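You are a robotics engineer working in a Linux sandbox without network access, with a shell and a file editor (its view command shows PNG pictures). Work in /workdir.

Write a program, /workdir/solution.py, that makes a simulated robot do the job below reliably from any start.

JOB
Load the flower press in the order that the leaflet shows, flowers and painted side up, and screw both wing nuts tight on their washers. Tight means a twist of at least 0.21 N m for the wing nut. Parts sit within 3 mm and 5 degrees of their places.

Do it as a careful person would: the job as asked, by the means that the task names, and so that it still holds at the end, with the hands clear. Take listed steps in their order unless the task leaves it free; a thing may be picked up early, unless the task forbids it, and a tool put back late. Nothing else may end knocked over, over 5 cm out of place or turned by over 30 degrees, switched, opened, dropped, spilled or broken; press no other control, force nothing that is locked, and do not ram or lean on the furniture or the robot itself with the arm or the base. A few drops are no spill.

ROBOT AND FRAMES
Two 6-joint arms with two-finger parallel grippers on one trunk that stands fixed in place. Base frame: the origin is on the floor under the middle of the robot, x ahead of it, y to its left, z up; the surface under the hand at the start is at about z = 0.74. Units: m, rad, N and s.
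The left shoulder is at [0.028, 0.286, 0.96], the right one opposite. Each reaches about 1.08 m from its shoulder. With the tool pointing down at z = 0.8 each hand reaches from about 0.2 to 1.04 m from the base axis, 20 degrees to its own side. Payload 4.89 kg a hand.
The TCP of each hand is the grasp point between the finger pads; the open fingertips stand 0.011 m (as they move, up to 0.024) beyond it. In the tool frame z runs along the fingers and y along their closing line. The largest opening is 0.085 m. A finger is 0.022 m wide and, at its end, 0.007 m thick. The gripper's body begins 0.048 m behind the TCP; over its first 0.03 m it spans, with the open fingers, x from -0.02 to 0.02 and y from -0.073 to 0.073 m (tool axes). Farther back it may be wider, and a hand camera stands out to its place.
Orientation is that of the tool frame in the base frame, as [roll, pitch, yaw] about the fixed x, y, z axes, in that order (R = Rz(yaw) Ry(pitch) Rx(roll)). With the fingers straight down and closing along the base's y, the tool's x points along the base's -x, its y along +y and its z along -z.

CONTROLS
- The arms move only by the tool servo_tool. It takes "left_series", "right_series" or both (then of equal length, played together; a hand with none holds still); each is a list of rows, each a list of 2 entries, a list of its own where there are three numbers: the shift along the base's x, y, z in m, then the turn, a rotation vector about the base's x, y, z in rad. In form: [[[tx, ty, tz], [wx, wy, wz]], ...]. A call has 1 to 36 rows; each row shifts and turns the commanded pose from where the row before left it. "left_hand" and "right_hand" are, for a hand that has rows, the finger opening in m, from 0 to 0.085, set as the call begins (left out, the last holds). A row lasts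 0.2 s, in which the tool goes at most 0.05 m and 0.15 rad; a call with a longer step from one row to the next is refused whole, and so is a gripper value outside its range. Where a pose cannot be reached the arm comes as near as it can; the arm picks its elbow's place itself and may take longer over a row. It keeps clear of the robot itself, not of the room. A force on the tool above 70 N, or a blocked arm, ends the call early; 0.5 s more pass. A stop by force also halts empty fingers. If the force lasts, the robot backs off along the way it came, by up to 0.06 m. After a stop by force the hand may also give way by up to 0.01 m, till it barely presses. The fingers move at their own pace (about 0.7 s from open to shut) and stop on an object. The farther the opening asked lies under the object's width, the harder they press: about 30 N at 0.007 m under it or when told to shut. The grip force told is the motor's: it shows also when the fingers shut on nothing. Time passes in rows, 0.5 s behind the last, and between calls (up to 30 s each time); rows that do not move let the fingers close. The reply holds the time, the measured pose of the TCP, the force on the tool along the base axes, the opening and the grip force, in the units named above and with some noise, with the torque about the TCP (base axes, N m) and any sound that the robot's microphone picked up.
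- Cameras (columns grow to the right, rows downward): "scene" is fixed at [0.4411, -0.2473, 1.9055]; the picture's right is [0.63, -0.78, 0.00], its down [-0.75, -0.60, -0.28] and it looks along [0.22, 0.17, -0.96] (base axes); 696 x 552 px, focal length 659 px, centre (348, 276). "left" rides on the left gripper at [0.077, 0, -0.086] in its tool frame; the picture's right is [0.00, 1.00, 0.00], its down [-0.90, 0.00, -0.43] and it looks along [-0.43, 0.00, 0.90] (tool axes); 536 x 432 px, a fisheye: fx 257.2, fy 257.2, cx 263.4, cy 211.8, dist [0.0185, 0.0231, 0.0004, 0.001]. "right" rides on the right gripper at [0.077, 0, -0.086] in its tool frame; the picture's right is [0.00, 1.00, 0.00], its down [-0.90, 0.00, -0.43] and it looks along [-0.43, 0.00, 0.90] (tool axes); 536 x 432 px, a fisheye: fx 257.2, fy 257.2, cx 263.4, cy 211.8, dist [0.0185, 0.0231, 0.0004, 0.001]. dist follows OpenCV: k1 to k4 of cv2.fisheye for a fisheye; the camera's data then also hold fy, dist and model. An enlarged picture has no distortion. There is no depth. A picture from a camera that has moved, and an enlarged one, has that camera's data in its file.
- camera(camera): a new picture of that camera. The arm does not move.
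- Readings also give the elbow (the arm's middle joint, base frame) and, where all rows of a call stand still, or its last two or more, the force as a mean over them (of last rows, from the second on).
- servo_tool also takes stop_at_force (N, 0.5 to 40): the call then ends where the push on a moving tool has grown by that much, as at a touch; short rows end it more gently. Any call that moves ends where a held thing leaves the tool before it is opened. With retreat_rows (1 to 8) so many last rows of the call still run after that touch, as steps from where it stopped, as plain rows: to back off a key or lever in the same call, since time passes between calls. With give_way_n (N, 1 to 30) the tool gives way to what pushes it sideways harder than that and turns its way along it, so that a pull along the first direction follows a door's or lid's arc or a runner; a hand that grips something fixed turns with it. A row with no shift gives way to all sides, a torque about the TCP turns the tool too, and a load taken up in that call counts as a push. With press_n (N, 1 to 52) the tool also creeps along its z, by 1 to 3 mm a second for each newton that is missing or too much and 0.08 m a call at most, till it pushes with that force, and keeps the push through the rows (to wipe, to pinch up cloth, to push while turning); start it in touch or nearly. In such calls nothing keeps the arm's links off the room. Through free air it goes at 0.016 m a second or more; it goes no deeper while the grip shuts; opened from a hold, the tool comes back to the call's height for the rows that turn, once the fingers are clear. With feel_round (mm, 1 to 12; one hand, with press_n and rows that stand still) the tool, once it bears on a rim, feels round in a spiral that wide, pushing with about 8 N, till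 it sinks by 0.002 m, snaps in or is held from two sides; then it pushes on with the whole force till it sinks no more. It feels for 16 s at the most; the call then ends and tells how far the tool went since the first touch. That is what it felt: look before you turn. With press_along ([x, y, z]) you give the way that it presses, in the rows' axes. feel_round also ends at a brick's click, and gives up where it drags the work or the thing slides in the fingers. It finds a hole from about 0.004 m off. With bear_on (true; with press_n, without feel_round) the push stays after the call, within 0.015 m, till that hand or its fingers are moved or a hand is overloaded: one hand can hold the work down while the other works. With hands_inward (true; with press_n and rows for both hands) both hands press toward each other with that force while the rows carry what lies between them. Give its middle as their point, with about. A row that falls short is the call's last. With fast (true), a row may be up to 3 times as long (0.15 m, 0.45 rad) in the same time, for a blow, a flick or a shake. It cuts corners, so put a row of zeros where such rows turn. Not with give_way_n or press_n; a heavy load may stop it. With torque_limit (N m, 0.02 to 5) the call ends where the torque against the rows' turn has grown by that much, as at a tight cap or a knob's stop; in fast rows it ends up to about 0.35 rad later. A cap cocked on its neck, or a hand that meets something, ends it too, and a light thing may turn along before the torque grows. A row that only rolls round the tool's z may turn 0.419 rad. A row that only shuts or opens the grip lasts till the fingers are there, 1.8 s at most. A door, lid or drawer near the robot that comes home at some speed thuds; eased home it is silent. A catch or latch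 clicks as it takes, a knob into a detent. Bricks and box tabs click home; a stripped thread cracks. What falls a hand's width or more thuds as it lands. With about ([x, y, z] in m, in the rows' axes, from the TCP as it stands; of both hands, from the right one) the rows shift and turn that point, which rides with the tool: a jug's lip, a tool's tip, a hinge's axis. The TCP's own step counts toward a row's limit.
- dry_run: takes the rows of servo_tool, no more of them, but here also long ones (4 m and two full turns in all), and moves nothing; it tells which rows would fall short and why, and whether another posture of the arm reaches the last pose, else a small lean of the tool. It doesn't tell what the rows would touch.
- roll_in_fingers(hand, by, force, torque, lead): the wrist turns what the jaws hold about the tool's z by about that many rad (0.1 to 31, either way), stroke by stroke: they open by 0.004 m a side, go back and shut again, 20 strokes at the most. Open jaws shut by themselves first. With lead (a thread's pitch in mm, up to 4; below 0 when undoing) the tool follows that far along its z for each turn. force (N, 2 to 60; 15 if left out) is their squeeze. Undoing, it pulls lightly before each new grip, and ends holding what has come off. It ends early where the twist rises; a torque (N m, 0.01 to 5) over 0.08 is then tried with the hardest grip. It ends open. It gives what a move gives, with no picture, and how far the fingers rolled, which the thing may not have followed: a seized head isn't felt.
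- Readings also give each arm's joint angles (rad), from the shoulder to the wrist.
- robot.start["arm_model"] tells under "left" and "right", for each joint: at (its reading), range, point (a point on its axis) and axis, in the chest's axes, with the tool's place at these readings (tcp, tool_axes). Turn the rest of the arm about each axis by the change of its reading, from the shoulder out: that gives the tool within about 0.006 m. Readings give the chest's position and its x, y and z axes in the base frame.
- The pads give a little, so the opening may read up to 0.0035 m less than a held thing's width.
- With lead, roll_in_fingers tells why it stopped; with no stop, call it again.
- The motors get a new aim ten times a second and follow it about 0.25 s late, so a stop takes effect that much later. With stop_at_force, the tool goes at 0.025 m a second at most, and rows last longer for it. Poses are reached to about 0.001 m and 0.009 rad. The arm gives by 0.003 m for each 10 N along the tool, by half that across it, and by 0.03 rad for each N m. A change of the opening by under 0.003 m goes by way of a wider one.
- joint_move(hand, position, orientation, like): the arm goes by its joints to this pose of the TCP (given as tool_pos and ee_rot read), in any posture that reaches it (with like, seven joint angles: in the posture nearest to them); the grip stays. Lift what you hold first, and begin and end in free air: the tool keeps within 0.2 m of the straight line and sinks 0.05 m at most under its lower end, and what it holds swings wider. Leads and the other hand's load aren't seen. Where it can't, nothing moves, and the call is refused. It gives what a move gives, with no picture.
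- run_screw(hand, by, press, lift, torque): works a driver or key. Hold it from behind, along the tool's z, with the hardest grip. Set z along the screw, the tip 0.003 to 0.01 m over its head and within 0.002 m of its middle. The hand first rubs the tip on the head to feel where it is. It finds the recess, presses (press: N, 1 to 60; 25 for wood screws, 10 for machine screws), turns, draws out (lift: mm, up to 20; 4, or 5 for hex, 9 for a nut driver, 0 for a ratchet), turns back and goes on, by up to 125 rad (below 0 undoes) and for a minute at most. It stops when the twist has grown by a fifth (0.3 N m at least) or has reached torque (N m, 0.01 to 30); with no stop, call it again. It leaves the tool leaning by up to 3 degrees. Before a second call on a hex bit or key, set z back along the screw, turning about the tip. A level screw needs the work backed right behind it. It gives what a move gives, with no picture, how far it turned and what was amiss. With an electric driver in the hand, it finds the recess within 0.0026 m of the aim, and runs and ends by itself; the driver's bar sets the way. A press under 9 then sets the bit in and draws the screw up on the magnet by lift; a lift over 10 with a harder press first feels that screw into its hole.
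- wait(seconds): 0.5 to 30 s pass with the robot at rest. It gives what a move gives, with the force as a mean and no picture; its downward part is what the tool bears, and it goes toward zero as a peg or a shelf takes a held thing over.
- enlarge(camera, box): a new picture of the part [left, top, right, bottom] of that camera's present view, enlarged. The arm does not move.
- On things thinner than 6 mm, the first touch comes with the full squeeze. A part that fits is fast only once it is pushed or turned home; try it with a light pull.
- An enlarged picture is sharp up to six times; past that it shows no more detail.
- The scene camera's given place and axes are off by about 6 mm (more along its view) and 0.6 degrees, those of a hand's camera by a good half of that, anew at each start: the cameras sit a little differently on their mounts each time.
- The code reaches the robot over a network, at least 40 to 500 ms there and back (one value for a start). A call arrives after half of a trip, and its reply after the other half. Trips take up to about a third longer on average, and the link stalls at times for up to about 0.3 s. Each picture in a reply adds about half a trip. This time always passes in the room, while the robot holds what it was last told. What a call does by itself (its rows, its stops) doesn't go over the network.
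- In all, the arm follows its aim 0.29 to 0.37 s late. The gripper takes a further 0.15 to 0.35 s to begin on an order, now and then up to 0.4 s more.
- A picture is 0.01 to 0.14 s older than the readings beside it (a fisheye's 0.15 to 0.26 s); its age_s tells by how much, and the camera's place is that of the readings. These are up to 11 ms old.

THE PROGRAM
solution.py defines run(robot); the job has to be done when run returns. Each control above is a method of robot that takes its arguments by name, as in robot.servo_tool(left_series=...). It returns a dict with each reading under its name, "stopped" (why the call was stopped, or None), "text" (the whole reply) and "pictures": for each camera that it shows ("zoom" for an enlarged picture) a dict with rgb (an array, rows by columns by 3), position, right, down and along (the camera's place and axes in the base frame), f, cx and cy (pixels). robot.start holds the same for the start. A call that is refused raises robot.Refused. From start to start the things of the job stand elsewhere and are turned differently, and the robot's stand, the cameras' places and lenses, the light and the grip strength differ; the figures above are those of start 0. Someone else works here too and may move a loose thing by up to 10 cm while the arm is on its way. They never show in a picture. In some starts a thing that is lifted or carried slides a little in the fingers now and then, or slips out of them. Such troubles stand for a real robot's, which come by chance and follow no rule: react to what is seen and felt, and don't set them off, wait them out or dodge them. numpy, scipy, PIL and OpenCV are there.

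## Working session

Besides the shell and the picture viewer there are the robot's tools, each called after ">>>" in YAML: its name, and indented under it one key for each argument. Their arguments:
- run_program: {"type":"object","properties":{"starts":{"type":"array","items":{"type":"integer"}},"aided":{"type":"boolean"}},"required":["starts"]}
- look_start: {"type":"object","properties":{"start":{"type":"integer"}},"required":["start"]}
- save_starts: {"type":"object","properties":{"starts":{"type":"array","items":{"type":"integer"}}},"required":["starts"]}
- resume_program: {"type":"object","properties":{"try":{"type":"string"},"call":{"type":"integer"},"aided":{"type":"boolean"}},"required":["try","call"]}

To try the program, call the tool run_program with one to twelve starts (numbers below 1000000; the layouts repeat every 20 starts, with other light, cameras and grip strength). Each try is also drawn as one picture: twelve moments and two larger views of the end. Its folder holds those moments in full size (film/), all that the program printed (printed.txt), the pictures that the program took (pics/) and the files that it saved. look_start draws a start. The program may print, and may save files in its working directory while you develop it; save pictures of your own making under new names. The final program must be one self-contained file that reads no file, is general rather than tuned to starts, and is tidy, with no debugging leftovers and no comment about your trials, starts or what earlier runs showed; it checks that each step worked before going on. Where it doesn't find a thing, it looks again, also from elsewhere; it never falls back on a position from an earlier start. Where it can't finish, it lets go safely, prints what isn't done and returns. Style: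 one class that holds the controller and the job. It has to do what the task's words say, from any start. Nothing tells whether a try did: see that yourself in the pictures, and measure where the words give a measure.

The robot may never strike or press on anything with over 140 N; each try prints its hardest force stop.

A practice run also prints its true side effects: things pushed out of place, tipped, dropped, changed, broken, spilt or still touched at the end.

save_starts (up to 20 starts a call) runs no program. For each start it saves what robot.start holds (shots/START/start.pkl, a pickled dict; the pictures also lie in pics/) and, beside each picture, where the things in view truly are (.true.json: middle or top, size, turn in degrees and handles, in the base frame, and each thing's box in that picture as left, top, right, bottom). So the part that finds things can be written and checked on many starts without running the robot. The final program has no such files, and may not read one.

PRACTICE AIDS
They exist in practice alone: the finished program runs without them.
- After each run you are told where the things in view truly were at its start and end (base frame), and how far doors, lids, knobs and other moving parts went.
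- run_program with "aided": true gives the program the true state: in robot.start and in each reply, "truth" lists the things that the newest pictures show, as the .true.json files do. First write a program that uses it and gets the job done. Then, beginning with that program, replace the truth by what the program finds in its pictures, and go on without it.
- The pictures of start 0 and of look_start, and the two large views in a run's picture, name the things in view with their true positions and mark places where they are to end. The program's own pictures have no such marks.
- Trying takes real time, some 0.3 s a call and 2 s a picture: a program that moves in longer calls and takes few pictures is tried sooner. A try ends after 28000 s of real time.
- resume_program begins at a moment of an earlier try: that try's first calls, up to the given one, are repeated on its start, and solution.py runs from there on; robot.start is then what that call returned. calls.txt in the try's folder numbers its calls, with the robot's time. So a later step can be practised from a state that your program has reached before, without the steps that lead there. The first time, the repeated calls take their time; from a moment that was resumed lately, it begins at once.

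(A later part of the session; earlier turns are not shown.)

>>> run_program:
  starts: [300,310,315,316,305,325,307,314,303,306]
  aided: true

```text
start 300: the program ran to its end; ended at 255 s after 85 calls; force stops 0; side effects: pressed on window with the arm or base; picture: runs/043_start300/film.png
truly, at the start (base frame, m): flower press base middle [0.777, -0.057, 0.77], turned 37.0 degrees; corrugated spacer middle [0.726, 0.104, 0.764], turned -3.0 degrees; flower blotter middle [0.73, 0.182, 0.763], turned -3.0 degrees; pink blotter middle [0.719, -0.217, 0.763], turned -2.0 degrees; corrugated spacer middle [0.716, -0.295, 0.764], turned -2.0 degrees; flower blotter middle [0.71, -0.45, 0.763], turned -2.0 degrees; pink blotter middle [0.739, 0.338, 0.763], turned -3.0 degrees; corrugated spacer middle [0.735, 0.26, 0.764], turned -3.0 degrees; press top board middle [0.713, -0.373, 0.767], turned -2.0 degrees; washer middle [0.609, 0.128, 0.762], turned -93.0 degrees; washer middle [0.6, -0.229, 0.762], turned -92.0 degrees; wing nut middle [0.741, 0.455, 0.749], turned -106.0 degrees; wing nut middle [0.768, -0.567, 0.749], turned -155.0 degrees; spacer tray middle [0.692, -0.333, 0.753], turned -92.0 degrees; blotter tray middle [0.711, 0.222, 0.753], turned -93.0 degrees
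truly, at the end (base frame, m): flower press base middle [0.777, -0.057, 0.77], turned 37.0 degrees; corrugated spacer middle [0.726, 0.104, 0.764], turned -3.0 degrees; flower blotter middle [0.73, 0.182, 0.763], turned -3.0 degrees; pink blotter middle [0.719, -0.217, 0.763], turned -2.0 degrees; corrugated spacer middle [0.716, -0.295, 0.764], turned -2.0 degrees; flower blotter middle [0.71, -0.45, 0.763], turned -2.0 degrees; pink blotter middle [0.739, 0.338, 0.763], turned -3.0 degrees; corrugated spacer middle [0.735, 0.26, 0.764], turned -3.0 degrees; press top board middle [0.713, -0.373, 0.767], turned -2.0 degrees; washer middle [0.609, 0.128, 0.762], turned -93.0 degrees; washer middle [0.6, -0.229, 0.762], turned -92.0 degrees; wing nut middle [0.741, 0.455, 0.749], turned -106.0 degrees; wing nut middle [0.768, -0.567, 0.749], turned -155.0 degrees; spacer tray middle [0.692, -0.333, 0.753], turned -92.0 degrees; blotter tray middle [0.711, 0.222, 0.753], turned -93.0 degrees

start 310: the program ran to its end; ended at 256 s after 85 calls; force stops 0; side effects: pressed on window with the arm or base; picture: runs/043_start310/film.png
truly, at the start (base frame, m): flower press base middle [0.573, -0.051, 0.77], turned -87.0 degrees; corrugated spacer middle [0.608, 0.132, 0.764], turned 8.0 degrees; flower blotter middle [0.597, 0.209, 0.763], turned 8.0 degrees; pink blotter middle [0.562, -0.213, 0.763], turned 1.0 degrees; corrugated spacer middle [0.563, -0.291, 0.764], turned 1.0 degrees; flower blotter middle [0.565, -0.447, 0.763], turned 1.0 degrees; pink blotter middle [0.574, 0.363, 0.763], turned 8.0 degrees; corrugated spacer middle [0.585, 0.286, 0.764], turned 8.0 degrees; press top board middle [0.564, -0.369, 0.767],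 turned 1.0 degrees; washer middle [0.489, 0.132, 0.762], turned -82.0 degrees; washer middle [0.444, -0.232, 0.762], turned -89.0 degrees; wing nut middle [0.469, -0.011, 0.749], turned -130.0 degrees; wing nut middle [0.609, -0.554, 0.749], turned 81.0 degrees; blotter tray middle [0.569, 0.245, 0.753], turned -82.0 degrees; spacer tray middle [0.541, -0.33, 0.753], turned -89.0 degrees; flower press leaflet middle [0.87, -0.01, 0.873], turned -101.0 degrees
truly, at the end (base frame, m): flower press base middle [0.573, -0.051, 0.77], turned -87.0 degrees; corrugated spacer middle [0.608, 0.132, 0.764], turned 8.0 degrees; flower blotter middle [0.597, 0.209, 0.763], turned 8.0 degrees; pink blotter middle [0.562, -0.213, 0.763], turned 1.0 degrees; corrugated spacer middle [0.563, -0.291, 0.764], turned 1.0 degrees; flower blotter middle [0.565, -0.447, 0.763], turned 1.0 degrees; pink blotter middle [0.574, 0.363, 0.763], turned 8.0 degrees; corrugated spacer middle [0.585, 0.286, 0.764], turned 8.0 degrees; press top board middle [0.564, -0.369, 0.767], turned 1.0 degrees; washer middle [0.489, 0.132, 0.762], turned -82.0 degrees; washer middle [0.444, -0.232, 0.762], turned -89.0 degrees; wing nut middle [0.469, -0.011, 0.749], turned -130.0 degrees; wing nut middle [0.609, -0.554, 0.749], turned 81.0 degrees; spacer tray middle [0.541, -0.33, 0.753], turned -89.0 degrees; blotter tray middle [0.569, 0.245, 0.753], turned -82.0 degrees

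start 315: the program ran to its end; ended at 294 s after 88 calls; force stops 0; side effects: pressed on window with the arm or base; picture: runs/043_start315/film.png
truly, at the start (base frame, m): flower press base middle [0.755, -0.013, 0.77], turned -177.0 degrees; corrugated spacer middle [0.734, 0.15, 0.764], turned 3.0 degrees; flower blotter middle [0.73, 0.228, 0.763], turned 3.0 degrees; pink blotter middle [0.713, -0.192, 0.763], turned -1.0 degrees; corrugated spacer middle [0.712, -0.27, 0.764], turned -1.0 degrees; flower blotter middle [0.709, -0.426, 0.763], turned -1.0 degrees; pink blotter middle [0.722, 0.384, 0.763], turned 3.0 degrees; corrugated spacer middle [0.726, 0.306, 0.764], turned 3.0 degrees; press top board middle [0.71, -0.348, 0.767], turned -1.0 degrees; washer middle [0.616, 0.161, 0.762], turned -87.0 degrees; washer middle [0.595, -0.207, 0.762], turned -91.0 degrees; wing nut middle [0.542, -0.034, 0.749], turned 112.0 degrees; wing nut middle [0.774, -0.556, 0.749], turned 87.0 degrees; spacer tray middle [0.689, -0.308, 0.753], turned -91.0 degrees; blotter tray middle [0.706, 0.266, 0.753], turned -87.0 degrees; flower press leaflet middle [1.019, 0.031, 0.873], turned -107.0 degrees
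truly, at the end (base frame, m): flower press base middle [0.755, -0.013, 0.77], turned -177.0 degrees; corrugated spacer middle [0.734, 0.15, 0.764], turned 3.0 degrees; flower blotter middle [0.73, 0.228, 0.763], turned 3.0 degrees; pink blotter middle [0.713, -0.192, 0.763], turned -1.0 degrees; corrugated spacer middle [0.712, -0.27, 0.764], turned -1.0 degrees; flower blotter middle [0.709, -0.426, 0.763], turned -1.0 degrees; pink blotter middle [0.722, 0.384, 0.763], turned 3.0 degrees; corrugated spacer middle [0.726, 0.306, 0.764], turned 3.0 degrees; press top board middle [0.71, -0.348, 0.767], turned -1.0 degrees; washer middle [0.616, 0.161, 0.762], turned -87.0 degrees; washer middle [0.595, -0.207, 0.762], turned -91.0 degrees; wing nut middle [0.542, -0.034, 0.749], turned 112.0 degrees; wing nut middle [0.774, -0.556, 0.749], turned 87.0 degrees; spacer tray middle [0.689, -0.308, 0.753], turned -91.0 degrees; blotter tray middle [0.706, 0.266, 0.753], turned -87.0 degrees

start 316: the program ran to its end; ended at 253 s after 85 calls; force stops 0; side effects: pressed on window with the arm or base; picture: runs/043_start316/film.png
truly, at the start (base frame, m): flower press base middle [0.688, -0.11, 0.77], turned -78.0 degrees; corrugated spacer middle [0.749, 0.108, 0.764], turned 8.0 degrees; flower blotter middle [0.739, 0.185, 0.763], turned 8.0 degrees; pink blotter middle [0.749, -0.274, 0.763], turned 1.0 degrees; corrugated spacer middle [0.75, -0.352, 0.764], turned 1.0 degrees; flower blotter middle [0.753, -0.508, 0.763], turned 1.0 degrees; pink blotter middle [0.719, 0.34, 0.763], turned 8.0 degrees; corrugated spacer middle [0.729, 0.263, 0.764], turned 8.0 degrees; press top board middle [0.752, -0.43, 0.767], turned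 1.0 degrees; washer middle [0.63, 0.109, 0.762], turned -82.0 degrees; washer middle [0.631, -0.293, 0.762], turned -89.0 degrees; wing nut middle [0.52, 0.08, 0.749], turned 140.0 degrees; wing nut middle [0.756, -0.62, 0.749], turned -36.0 degrees; blotter tray middle [0.712, 0.221, 0.753], turned -82.0 degrees; spacer tray middle [0.729, -0.391, 0.753], turned -89.0 degrees
truly, at the end (base frame, m): flower press base middle [0.688, -0.11, 0.77], turned -78.0 degrees; corrugated spacer middle [0.749, 0.108, 0.764], turned 8.0 degrees; flower blotter middle [0.739, 0.185, 0.763], turned 8.0 degrees; pink blotter middle [0.749, -0.274, 0.763], turned 1.0 degrees; corrugated spacer middle [0.75, -0.352, 0.764], turned 1.0 degrees; flower blotter middle [0.753, -0.508, 0.763], turned 1.0 degrees; pink blotter middle [0.719, 0.34, 0.763], turned 8.0 degrees; corrugated spacer middle [0.729, 0.263, 0.764], turned 8.0 degrees; press top board middle [0.752, -0.43, 0.767], turned 1.0 degrees; washer middle [0.63, 0.109, 0.762], turned -82.0 degrees; washer middle [0.631, -0.293, 0.762], turned -89.0 degrees; wing nut middle [0.52, 0.08, 0.749], turned 140.0 degrees; wing nut middle [0.756, -0.62, 0.749], turned -36.0 degrees; spacer tray middle [0.729, -0.391, 0.753], turned -89.0 degrees; blotter tray middle [0.712, 0.221, 0.753], turned -82.0 degrees

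start 305: the program ran to its end; ended at 469 s after 224 calls; force stops 0; side effects: none; picture: runs/043_start305/film.png
truly, at the start (base frame, m): flower press base middle [0.575, -0.084, 0.77], turned -174.0 degrees; corrugated spacer middle [0.627, 0.167, 0.764], turned -3.0 degrees; flower blotter middle [0.632, 0.245, 0.763], turned -3.0 degrees; pink blotter middle [0.655, -0.245, 0.763], turned -10.0 degrees; corrugated spacer middle [0.641, -0.321, 0.764], turned -10.0 degrees; flower blotter middle [0.614, -0.475, 0.763], turned -10.0 degrees; pink blotter middle [0.641, 0.4, 0.763], turned -3.0 degrees; corrugated spacer middle [0.636, 0.323, 0.764], turned -3.0 degrees; press top board middle [0.627, -0.398, 0.767], turned -10.0 degrees; washer middle [0.51, 0.191, 0.762], turned -93.0 degrees; washer middle [0.536, -0.24, 0.762], turned -100.0 degrees; wing nut middle [0.424, 0.202, 0.749], turned 117.0 degrees; wing nut middle [0.423, -0.277, 0.749], turned 111.0 degrees; blotter tray middle [0.612, 0.285, 0.753], turned -93.0 degrees; spacer tray middle [0.613, -0.356, 0.753], turned -100.0 degrees; flower press leaflet middle [0.909, 0.028, 0.873], turned -95.0 degrees
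truly, at the end (base frame, m): flower press base middle [0.572, -0.087, 0.77], turned -171.0 degrees; corrugated spacer middle [0.627, 0.167, 0.764], turned -3.0 degrees; flower blotter middle [0.632, 0.245, 0.763], turned -3.0 degrees; pink blotter middle [0.655, -0.245, 0.763], turned -10.0 degrees; corrugated spacer middle [0.641, -0.321, 0.764], turned -10.0 degrees; flower blotter middle [0.614, -0.475, 0.763], turned -10.0 degrees; pink blotter middle [0.641, 0.4, 0.763], turned -3.0 degrees; corrugated spacer middle [0.636, 0.323, 0.764], turned -3.0 degrees; press top board middle [0.627, -0.398, 0.767], turned -10.0 degrees; washer middle [0.51, 0.191, 0.762], turned -93.0 degrees; washer middle [0.536, -0.24, 0.762], turned -100.0 degrees; wing nut middle [0.424, 0.202, 0.749], turned 117.0 degrees; wing nut middle [0.422, -0.277, 0.749], turned -157.0 degrees; spacer tray middle [0.613, -0.356, 0.753], turned -100.0 degrees; blotter tray middle [0.612, 0.285, 0.753], turned -93.0 degrees

start 325: the program ran to its end; ended at 426 s after 235 calls; force stops 0; side effects: none; picture: runs/043_start325/film.png
truly, at the start (base frame, m): flower press base middle [0.575, -0.084, 0.77], turned -174.0 degrees; corrugated spacer middle [0.627, 0.167, 0.764], turned -3.0 degrees; flower blotter middle [0.632, 0.245, 0.763], turned -3.0 degrees; pink blotter middle [0.655, -0.244, 0.763], turned -10.0 degrees; corrugated spacer middle [0.641, -0.321, 0.764], turned -10.0 degrees; flower blotter middle [0.614, -0.475, 0.763], turned -10.0 degrees; pink blotter middle [0.641, 0.401, 0.763], turned -3.0 degrees; corrugated spacer middle [0.636, 0.323, 0.764], turned -3.0 degrees; press top board middle [0.627, -0.398, 0.767], turned -10.0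 degrees; washer middle [0.51, 0.191, 0.762], turned -93.0 degrees; washer middle [0.536, -0.24, 0.762], turned -100.0 degrees; wing nut middle [0.424, 0.202, 0.749], turned 117.0 degrees; wing nut middle [0.424, -0.277, 0.749], turned 111.0 degrees; spacer tray middle [0.613, -0.356, 0.753], turned -100.0 degrees; blotter tray middle [0.612, 0.285, 0.753], turned -93.0 degrees; flower press leaflet middle [0.909, 0.028, 0.873], turned -95.0 degrees
truly, at the end (base frame, m): flower press base middle [0.573, -0.086, 0.77], turned -171.0 degrees; corrugated spacer middle [0.627, 0.167, 0.764], turned -3.0 degrees; flower blotter middle [0.632, 0.245, 0.763], turned -3.0 degrees; pink blotter middle [0.655, -0.244, 0.763], turned -10.0 degrees; corrugated spacer middle [0.641, -0.321, 0.764], turned -10.0 degrees; flower blotter middle [0.614, -0.475, 0.763], turned -10.0 degrees; pink blotter middle [0.641, 0.401, 0.763], turned -3.0 degrees; corrugated spacer middle [0.636, 0.323, 0.764], turned -3.0 degrees; press top board middle [0.627, -0.398, 0.767], turned -10.0 degrees; washer middle [0.51, 0.191, 0.762], turned -93.0 degrees; washer middle [0.536, -0.24, 0.762], turned -100.0 degrees; wing nut middle [0.424, 0.202, 0.749], turned 117.0 degrees; wing nut middle [0.424, -0.277, 0.749], turned 0.0 degrees; spacer tray middle [0.613, -0.356, 0.753], turned -100.0 degrees; blotter tray middle [0.612, 0.285, 0.753], turned -93.0 degrees

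start 307: the program ran to its end; ended at 422 s after 235 calls; force stops 0; side effects: none; picture: runs/043_start307/film.png
truly, at the start (base frame, m): flower press base middle [0.651, 0.041, 0.77], turned 36.0 degrees; corrugated spacer middle [0.642, 0.217, 0.764], turned -1.0 degrees; flower blotter middle [0.644, 0.295, 0.763], turned -1.0 degrees; pink blotter middle [0.661, -0.221, 0.763], turned 2.0 degrees; corrugated spacer middle [0.663, -0.299, 0.764], turned 2.0 degrees; flower blotter middle [0.667, -0.455, 0.763], turned 2.0 degrees; pink blotter middle [0.647, 0.451, 0.763], turned -1.0 degrees; corrugated spacer middle [0.646, 0.373, 0.764], turned -1.0 degrees; press top board middle [0.665, -0.377, 0.767], turned 2.0 degrees; washer middle [0.525, 0.236, 0.762], turned -91.0 degrees; washer middle [0.543, -0.241, 0.762], turned -88.0 degrees; wing nut middle [0.442, 0.333, 0.749], turned 151.0 degrees; wing nut middle [0.456, -0.027, 0.749], turned 137.0 degrees; blotter tray middle [0.623, 0.334, 0.753], turned -91.0 degrees; spacer tray middle [0.642, -0.338, 0.753], turned -88.0 degrees; flower press leaflet middle [0.897, 0.075, 0.873], turned -91.0 degrees
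truly, at the end (base frame, m): flower press base middle [0.65, 0.039, 0.77], turned 37.0 degrees; corrugated spacer middle [0.642, 0.217, 0.764], turned -1.0 degrees; flower blotter middle [0.644, 0.295, 0.763], turned -1.0 degrees; pink blotter middle [0.661, -0.221, 0.763], turned 2.0 degrees; corrugated spacer middle [0.663, -0.299, 0.764], turned 2.0 degrees; flower blotter middle [0.667, -0.455, 0.763], turned 2.0 degrees; pink blotter middle [0.647, 0.451, 0.763], turned -1.0 degrees; corrugated spacer middle [0.646, 0.373, 0.764], turned -1.0 degrees; press top board middle [0.665, -0.377, 0.767], turned 2.0 degrees; washer middle [0.525, 0.236, 0.762], turned -91.0 degrees; washer middle [0.543, -0.241, 0.762], turned -88.0 degrees; wing nut middle [0.442, 0.333, 0.749], turned 151.0 degrees; wing nut middle [0.456, -0.028, 0.749], turned 0.0 degrees; blotter tray middle [0.623, 0.334, 0.753], turned -91.0 degrees; spacer tray middle [0.642, -0.338, 0.753], turned -88.0 degrees; flower press leaflet middle [0.897, 0.075, 0.873], turned -91.0 degrees

start 314: the program ran to its end; ended at 397 s after 239 calls; force stops 0; side effects: none; picture: runs/043_start314/film.png
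truly, at the start (base frame, m): flower press base middle [0.635, -0.116, 0.77], turned -11.0 degrees; corrugated spacer middle [0.705, 0.111, 0.764], turned 19.0 degrees; flower blotter middle [0.68, 0.185, 0.763], turned 19.0 degrees; pink blotter middle [0.712, -0.318, 0.763], turned -7.0 degrees; corrugated spacer middle [0.703, -0.396, 0.764], turned -7.0 degrees; flower blotter middle [0.685, -0.551, 0.763], turned -7.0 degrees; pink blotter middle [0.63, 0.333, 0.763], turned 19.0 degrees; corrugated spacer middle [0.655, 0.259, 0.764], turned 19.0 degrees; press top board middle [0.694, -0.473, 0.767], turned -7.0 degrees; washer middle [0.588, 0.09, 0.762], turned -71.0 degrees; washer middle [0.593, -0.321, 0.762], turned -97.0 degrees; wing nut middle [0.489, -0.09, 0.749], turned 40.0 degrees; wing nut middle [0.573, -0.211, 0.749], turned 41.0 degrees; spacer tray middle [0.677, -0.432, 0.753], turned -97.0 degrees; blotter tray middle [0.647, 0.215, 0.753], turned -71.0 degrees; flower press leaflet middle [0.972, -0.059, 0.873], turned -87.0 degrees
truly, at the end (base frame, m): flower press base middle [0.631, -0.118, 0.77], turned -8.0 degrees; corrugated spacer middle [0.705, 0.111, 0.764], turned 19.0 degrees; flower blotter middle [0.68, 0.185, 0.763], turned 19.0 degrees; pink blotter middle [0.712, -0.318, 0.763], turned -7.0 degrees; corrugated spacer middle [0.703, -0.396, 0.764], turned -7.0 degrees; flower blotter middle [0.685, -0.551, 0.763], turned -7.0 degrees; pink blotter middle [0.63, 0.333, 0.763], turned 19.0 degrees; corrugated spacer middle [0.655, 0.259, 0.764], turned 19.0 degrees; press top board middle [0.694, -0.473, 0.767], turned -7.0 degrees; washer middle [0.588, 0.09, 0.762], turned -71.0 degrees; washer middle [0.593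, -0.321, 0.762], turned -97.0 degrees; wing nut middle [0.491, -0.091, 0.749], turned -111.0 degrees; wing nut middle [0.573, -0.211, 0.749], turned 41.0 degrees; blotter tray middle [0.647, 0.215, 0.753], turned -71.0 degrees; spacer tray middle [0.677, -0.432, 0.753], turned -97.0 degrees; flower press leaflet middle [0.972, -0.059, 0.873], turned -87.0 degrees

start 303: the program ran to its end; ended at 417 s after 231 calls; force stops 0; side effects: none; picture: runs/043_start303/film.png
truly, at the start (base frame, m): flower press base middle [0.71, -0.023, 0.77], turned 156.0 degrees; corrugated spacer middle [0.672, 0.15, 0.764], turned 7.0 degrees; flower blotter middle [0.662, 0.228, 0.763], turned 7.0 degrees; pink blotter middle [0.71, -0.253, 0.763], turned -19.0 degrees; corrugated spacer middle [0.685, -0.326, 0.764], turned -19.0 degrees; flower blotter middle [0.635, -0.474, 0.763], turned -19.0 degrees; pink blotter middle [0.643, 0.382, 0.763], turned 7.0 degrees; corrugated spacer middle [0.653, 0.305, 0.764], turned 7.0 degrees; press top board middle [0.66, -0.4, 0.767], turned -19.0 degrees; washer middle [0.553, 0.153, 0.762], turned -83.0 degrees; washer middle [0.593, -0.231, 0.762], turned -109.0 degrees; wing nut middle [0.543, -0.093, 0.749], turned -100.0 degrees; wing nut middle [0.515, 0.05, 0.749], turned -170.0 degrees; blotter tray middle [0.636, 0.264, 0.753], turned -83.0 degrees; spacer tray middle [0.652, -0.356, 0.753], turned -109.0 degrees
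truly, at the end (base frame, m): flower press base middle [0.705, -0.024, 0.77], turned 160.0 degrees; corrugated spacer middle [0.672, 0.15, 0.764], turned 7.0 degrees; flower blotter middle [0.662, 0.228, 0.763], turned 7.0 degrees; pink blotter middle [0.71, -0.253, 0.763], turned -19.0 degrees; corrugated spacer middle [0.685, -0.326, 0.764], turned -19.0 degrees; flower blotter middle [0.635, -0.474, 0.763], turned -19.0 degrees; pink blotter middle [0.643, 0.382, 0.763], turned 7.0 degrees; corrugated spacer middle [0.653, 0.305, 0.764], turned 7.0 degrees; press top board middle [0.66, -0.4, 0.767], turned -19.0 degrees; washer middle [0.553, 0.153, 0.762], turned -83.0 degrees; washer middle [0.593, -0.231, 0.762], turned -109.0 degrees; wing nut middle [0.544, -0.093, 0.749], turned -111.0 degrees; wing nut middle [0.515, 0.05, 0.749], turned -170.0 degrees; spacer tray middle [0.652, -0.356, 0.753], turned -109.0 degrees; flower press leaflet middle [0.959, -0.136, 0.873], turned -89.0 degrees; blotter tray middle [0.636, 0.264, 0.753], turned -83.0 degrees

start 306: the program ran to its end; ended at 436 s after 232 calls; force stops 0; side effects: none; picture: runs/043_start306/film.png
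truly, at the start (base frame, m): flower press base middle [0.761, -0.079, 0.77], turned 165.0 degrees; corrugated spacer middle [0.741, 0.128, 0.764], turned 9.0 degrees; flower blotter middle [0.729, 0.205, 0.763], turned 9.0 degrees; pink blotter middle [0.749, -0.263, 0.763], turned -6.0 degrees; corrugated spacer middle [0.741, -0.34, 0.764], turned -6.0 degrees; flower blotter middle [0.726, -0.496, 0.763], turned -6.0 degrees; pink blotter middle [0.704, 0.359, 0.763], turned 9.0 degrees; corrugated spacer middle [0.716, 0.282, 0.764], turned 9.0 degrees; press top board middle [0.734, -0.418, 0.767], turned -6.0 degrees; washer middle [0.622, 0.126, 0.762], turned -81.0 degrees; washer middle [0.63, -0.268, 0.762], turned -96.0 degrees; wing nut middle [0.563, -0.009, 0.749], turned 157.0 degrees; wing nut middle [0.564, -0.141, 0.749], turned -29.0 degrees; blotter tray middle [0.701, 0.24, 0.753], turned -81.0 degrees; spacer tray middle [0.716, -0.377, 0.753], turned -96.0 degrees
truly, at the end (base frame, m): flower press base middle [0.756, -0.081, 0.77], turned 168.0 degrees; corrugated spacer middle [0.741, 0.128, 0.764], turned 9.0 degrees; flower blotter middle [0.729, 0.205, 0.763], turned 9.0 degrees; pink blotter middle [0.749, -0.263, 0.763], turned -6.0 degrees; corrugated spacer middle [0.741, -0.34, 0.764], turned -6.0 degrees; flower blotter middle [0.726, -0.496, 0.763], turned -6.0 degrees; pink blotter middle [0.704, 0.359, 0.763], turned 9.0 degrees; corrugated spacer middle [0.716, 0.282, 0.764], turned 9.0 degrees; press top board middle [0.734, -0.418, 0.767], turned -6.0 degrees; washer middle [0.622, 0.126, 0.762], turned -81.0 degrees; washer middle [0.63, -0.268, 0.762], turned -96.0 degrees; wing nut middle [0.563, -0.009, 0.749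], turned 157.0 degrees; wing nut middle [0.565, -0.14, 0.749], turned 134.0 degrees; spacer tray middle [0.716, -0.377, 0.753], turned -96.0 degrees; flower press leaflet middle [1.001, -0.016, 0.873], turned -97.0 degrees; blotter tray middle [0.701, 0.24, 0.753], turned -81.0 degrees
```

```bash
cd /workdir/runs; for d in 043_*; do echo "== $d"; grep -h "WALL" $d/log.txt | sed 's/^\[[^]]*\] WALL //; s/ the force on the tool.*/ F/; s/ the arm was blocked (\([a-z]*\).*/ \1/' | cut -c1-60 | paste - - - - | cut -c1-250; grep -h "RESULT\|Traceback\|Error\|harness" $d/log.txt | sed 's/^\[[^]]*\] RESULT //' | cut -c1-70 | paste - - ; done
```

```text
== 043_start300
x 0.68 lean 0.45 h 0.0 z 0.83 d 0.224 : F	x 0.68 lean 0.45 h 0.0 z 0.777 d 0.148 : forearm	x 0.68 lean 0.45 h 1.57 z 0.83 d 0.218 : F	x 0.68 lean 0.45 h 1.57 z 0.777 d 0.147 : forearm
x 0.68 lean 0.65 h 0.0 z 0.83 d 0.202 : forearm	x 0.68 lean 0.65 h 0.0 z 0.777 d 0.19 : forearm	x 0.68 lean 0.65 h 1.57 z 0.83 d 0.204 : forearm	x 0.68 lean 0.65 h 1.57 z 0.777 d 0.191 : forearm
x 0.68 lean 0.85 h 0.0 z 0.83 d 0.228 : forearm	x 0.68 lean 0.85 h 0.0 z 0.777 d 0.229 : forearm	x 0.68 lean 0.85 h 1.57 z 0.83 d 0.228 : forearm	x 0.68 lean 0.85 h 1.57 z 0.777 d 0.228 : forearm
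x 0.8 lean 0.45 h 0.0 z 0.83 d 0.209 : forearm	x 0.8 lean 0.45 h 0.0 z 0.777 d 0.149 : forearm	x 0.8 lean 0.45 h 1.57 z 0.83 d 0.218 : F	x 0.8 lean 0.45 h 1.57 z 0.777 d 0.15 : forearm
x 0.8 lean 0.65 h 0.0 z 0.83 d 0.213 : forearm	x 0.8 lean 0.65 h 0.0 z 0.777 d 0.184 : forearm	x 0.8 lean 0.65 h 1.57 z 0.83 d 0.211 : forearm	x 0.8 lean 0.65 h 1.57 z 0.777 d 0.195 : forearm
x 0.8 lean 0.85 h 0.0 z 0.83 d 0.223 : forearm	x 0.8 lean 0.85 h 0.0 z 0.777 d 0.222 : forearm	x 0.8 lean 0.85 h 1.57 z 0.83 d 0.222 : forearm	x 0.8 lean 0.85 h 1.57 z 0.777 d 0.222 : forearm
== 043_start303
lean 0.7 yaw 1.41 OK [-0.035  0.001  0.009]	lean 0.85 yaw -0.8 OK [-0.028 -0.     0.009]
lean 0.7 yaw 0.0 OK [-0.032 -0.001  0.009]	lean 0.85 yaw 0.01 OK [-0.034 -0.002  0.009]
lean 0.7 yaw -0.39 OK [-0.034 -0.002  0.009]	lean 0.85 yaw 0.41 FAIL the part has slipped out of the fingers
[164 290s v33] harness the part has slipped out of the fingers	lean 0.7 yaw 1.21 OK [-0.035 -0.003  0.009]
[189 339s v38] harness the part has slipped out of the fingers	lean 0.85 yaw -0.49 OK [-0.032 -0.001  0.009]
== 043_start305
lean 0.7 yaw 1.94 OK [-0.036 -0.004  0.009]	lean 0.85 yaw -0.0 FAIL the part has slipped out of the fingers
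lean 0.7 yaw 1.21 OK [-0.032 -0.001  0.009]	lean 0.85 yaw 0.4 FAIL the part has slipped out of the fingers
lean 0.7 yaw -0.0 OK [-0.032 -0.002  0.009]	lean 0.85 yaw 0.0 OK [-0.034  0.003  0.009]
lean 0.7 yaw -0.0 OK [-0.033 -0.001  0.009]	lean 0.85 yaw 1.57 OK [-0.032  0.001  0.009]
== 043_start306
lean 0.7 yaw -0.49 FAIL the part has slipped out of the fingers	lean 0.85 yaw 1.21 OK [-0.03  -0.003  0.009]
lean 0.7 yaw 0.01 OK [-0.033 -0.     0.009]	lean 0.85 yaw 0.41 FAIL the part has slipped out of the fingers
lean 0.7 yaw 0.01 FAIL the part has slipped out of the fingers	lean 0.85 yaw 1.2 OK [-0.031 -0.004  0.009]
lean 0.7 yaw 1.21 OK [-0.031 -0.001  0.009]	lean 0.85 yaw -0.79 FAIL the part has slipped out of the fingers
== 043_start307
lean 0.7 yaw -0.76 OK [-0.029 -0.004  0.009]	lean 0.85 yaw 0.39 FAIL the part has slipped out of the fingers
lean 0.7 yaw 0.4 OK [-0.035  0.     0.009]	lean 0.85 yaw 1.57 OK [-0.033  0.001  0.009]
lean 0.7 yaw 1.2 OK [-0.032 -0.001  0.009]	lean 0.85 yaw 0.41 FAIL the part has slipped out of the fingers
lean 0.7 yaw -0.79 OK [-0.032 -0.006  0.009]	lean 0.85 yaw 1.2 OK [-0.031 -0.002  0.009]
== 043_start310
x 0.52 lean 0.45 h 0.0 z 0.83 d 0.222 : F	x 0.52 lean 0.45 h 0.0 z 0.777 d 0.184 : forearm	x 0.52 lean 0.45 h 1.57 z 0.83 d 0.223 : F	x 0.52 lean 0.45 h 1.57 z 0.777 d 0.173 : forearm
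x 0.52 lean 0.65 h 0.0 z 0.83 d 0.22 : forearm	x 0.52 lean 0.65 h 0.0 z 0.777 d 0.216 : forearm	x 0.52 lean 0.65 h 1.57 z 0.83 d 0.22 : forearm	x 0.52 lean 0.65 h 1.57 z 0.777 d 0.227 : forearm
x 0.52 lean 0.85 h 0.0 z 0.83 d 0.245 : F	x 0.52 lean 0.85 h 0.0 z 0.777 d 0.245 : F	x 0.52 lean 0.85 h 1.57 z 0.83 d 0.246 : F	x 0.52 lean 0.85 h 1.57 z 0.777 d 0.246 : F
x 0.64 lean 0.45 h 0.0 z 0.83 d 0.235 : F	x 0.64 lean 0.45 h 0.0 z 0.777 d 0.156 : forearm	x 0.64 lean 0.45 h 1.57 z 0.83 d 0.223 : F	x 0.64 lean 0.45 h 1.57 z 0.777 d 0.155 : forearm
x 0.64 lean 0.65 h 0.0 z 0.83 d 0.21 : forearm	x 0.64 lean 0.65 h 0.0 z 0.777 d 0.21 : forearm	x 0.64 lean 0.65 h 1.57 z 0.83 d 0.209 : forearm	x 0.64 lean 0.65 h 1.57 z 0.777 d 0.199 : forearm
x 0.64 lean 0.85 h 0.0 z 0.83 d 0.245 : F	x 0.64 lean 0.85 h 0.0 z 0.777 d 0.245 : F	x 0.64 lean 0.85 h 1.57 z 0.83 d 0.246 : F	x 0.64 lean 0.85 h 1.57 z 0.777 d 0.246 : F
== 043_start314
lean 0.7 yaw 0.69 FAIL the part has slipped out of the fingers	lean 0.85 yaw 0.0 FAIL the part has slipped out of the fingers
lean 0.7 yaw 1.57 OK [-0.034 -0.003  0.009]	lean 0.85 yaw -0.4 FAIL the part has slipped out of the fingers
lean 0.7 yaw 0.0 OK [-0.032 -0.     0.009]	lean 0.85 yaw -0.8 FAIL the part has slipped out of the fingers
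lean 0.7 yaw 0.4 FAIL the part has slipped out of the fingers	lean 0.85 yaw 0.0 FAIL the part has slipped out of the fingers
== 043_start315
x 0.68 lean 0.45 h 0.0 z 0.83 d 0.257  F	x 0.68 lean 0.45 h 0.0 z 0.777 d 0.174 : forearm	x 0.68 lean 0.45 h 1.57 z 0.83 d 0.244 : F	x 0.68 lean 0.45 h 1.57 z 0.777 d 0.175 : forearm
x 0.68 lean 0.65 h 0.0 z 0.83 d 0.229 : forearm	x 0.68 lean 0.65 h 0.0 z 0.777 d 0.217 : forearm	x 0.68 lean 0.65 h 1.57 z 0.83 d 0.229 : forearm	x 0.68 lean 0.65 h 1.57 z 0.777 d 0.217 : forearm
x 0.68 lean 0.85 h 0.0 z 0.83 d 0.266 	x 0.68 lean 0.85 h 0.0 z 0.777 d 0.265 	x 0.68 lean 0.85 h 1.57 z 0.83 d 0.265 	x 0.68 lean 0.85 h 1.57 z 0.777 d 0.265 
x 0.8 lean 0.45 h 0.0 z 0.83 d 0.246  forearm	x 0.8 lean 0.45 h 0.0 z 0.777 d 0.181 : forearm	x 0.8 lean 0.45 h 1.57 z 0.83 d 0.245  F	x 0.8 lean 0.45 h 1.57 z 0.777 d 0.18 : forearm
x 0.8 lean 0.65 h 0.0 z 0.83 d 0.248 : forearm	x 0.8 lean 0.65 h 0.0 z 0.777 d 0.211 : forearm	x 0.8 lean 0.65 h 1.57 z 0.83 d 0.246 : the arm was blocked;	x 0.8 lean 0.65 h 1.57 z 0.777 d 0.21 : forearm
x 0.8 lean 0.85 h 0.0 z 0.83 d 0.262 	x 0.8 lean 0.85 h 0.0 z 0.777 d 0.248 : forearm	x 0.8 lean 0.85 h 1.57 z 0.83 d 0.261 	x 0.8 lean 0.85 h 1.57 z 0.777 d 0.259 
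== 043_start316
x 0.67 lean 0.45 h 0.0 z 0.83 d 0.211 : F	x 0.67 lean 0.45 h 0.0 z 0.777 d 0.155 : forearm	x 0.67 lean 0.45 h 1.57 z 0.83 d 0.21 : F	x 0.67 lean 0.45 h 1.57 z 0.777 d 0.153 : forearm
x 0.67 lean 0.65 h 0.0 z 0.83 d 0.204 : forearm	x 0.67 lean 0.65 h 0.0 z 0.777 d 0.197 : forearm	x 0.67 lean 0.65 h 1.57 z 0.83 d 0.204 : forearm	x 0.67 lean 0.65 h 1.57 z 0.777 d 0.197 : forearm
x 0.67 lean 0.85 h 0.0 z 0.83 d 0.234 : F	x 0.67 lean 0.85 h 0.0 z 0.777 d 0.234 : F	x 0.67 lean 0.85 h 1.57 z 0.83 d 0.234 : F	x 0.67 lean 0.85 h 1.57 z 0.777 d 0.234 : F
x 0.79 lean 0.45 h 0.0 z 0.83 d 0.225 : F	x 0.79 lean 0.45 h 0.0 z 0.777 d 0.143 : forearm	x 0.79 lean 0.45 h 1.57 z 0.83 d 0.212 : F	x 0.79 lean 0.45 h 1.57 z 0.777 d 0.145 : forearm
x 0.79 lean 0.65 h 0.0 z 0.83 d 0.199 : the arm was blocked;	x 0.79 lean 0.65 h 0.0 z 0.777 d 0.185 : forearm	x 0.79 lean 0.65 h 1.57 z 0.83 d 0.199 : forearm	x 0.79 lean 0.65 h 1.57 z 0.777 d 0.198 : forearm
x 0.79 lean 0.85 h 0.0 z 0.83 d 0.235 : F	x 0.79 lean 0.85 h 0.0 z 0.777 d 0.234 : F	x 0.79 lean 0.85 h 1.57 z 0.83 d 0.235 : F	x 0.79 lean 0.85 h 1.57 z 0.777 d 0.235 : F
== 043_start325
lean 0.7 yaw 1.94 OK [-0.034 -0.003  0.009]	lean 0.85 yaw -0.0 FAIL the part has slipped out of the fingers
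lean 0.7 yaw -0.41 OK [-0.025  0.002  0.009]	lean 0.85 yaw -0.4 FAIL the part has slipped out of the fingers
lean 0.7 yaw 0.0 OK [-0.033  0.002  0.009]	lean 0.85 yaw 0.8 FAIL the part has slipped out of the fingers
[177 323s v35] harness the part has slipped out of the fingers	lean 0.7 yaw 1.17 OK [-0.032 -0.     0.009]
lean 0.85 yaw 0.0 FAIL the part has slipped out of the fingers	
```

```bash
cd /workdir; wc -l dev/main.py; ls dev; ls runs | tail -5
```

```text
1466 dev/main.py
R.pkl
__pycache__
base.py
build.sh
chk.sh
col.py
e1.py
e10.py
e11.py
e12.py
e13.py
e14.py
e15.py
e16.py
e17.py
e18.py
e19.py
e2.py
e20.py
e21.py
e22.py
e23.py
e24.py
e25.py
e26.py
e27.py
e28.py
e29.py
e3.py
e30.py
e31.py
e4.py
e5.py
e6.py
e7.py
e8.py
e9.py
ed.py
hooks.py
index.pkl
lay.py
leaf.py
lg.sh
lg2.sh
main.py
main_v1.py
main_v10.py
main_v11.py
main_v12.py
main_v13.py
main_v14.py
main_v15.py
main_v2.py
main_v3.py
main_v4.py
main_v5.py
main_v6.py
main_v7.py
main_v8.py
main_v9.py
mont.py
off.py
show.py
small.pkl
strip.py
t1.py
t10.py
t11.py
t12.py
t13.py
t14.py
t15.py
t16.py
t17.py
t18.py
t19.py
t2.py
t20.py
t21.py
t22.py
t23.py
t24.py
t25.py
t26.py
t27.py
t28.py
t29.py
t3.py
t30.py
t31.py
t32.py
t33.py
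t34.py
t35.py
t36.py
t37.py
t38.py
t4.py
t40.py
t41.py
t42.py
t43.py
t44.py
t45.py
t46.py
t47.py
t48.py
t49.py
t5.py
t50.py
t51.py
t52.py
t53.py
t54.py
t55.py
t6.py
t7.py
t8.py
t9.py
truth20.pkl
v0.py
x.pkl
x1.py
x10.py
x11.py
x12.py
x13.py
x14.py
x15.py
x16.py
x17.py
x18.py
x19.py
x2.py
x3.py
x4.py
x5.py
x6.py
x7.py
x8.py
x9.py
xb.pkl
043_start310
043_start314
043_start315
043_start316
043_start325
```

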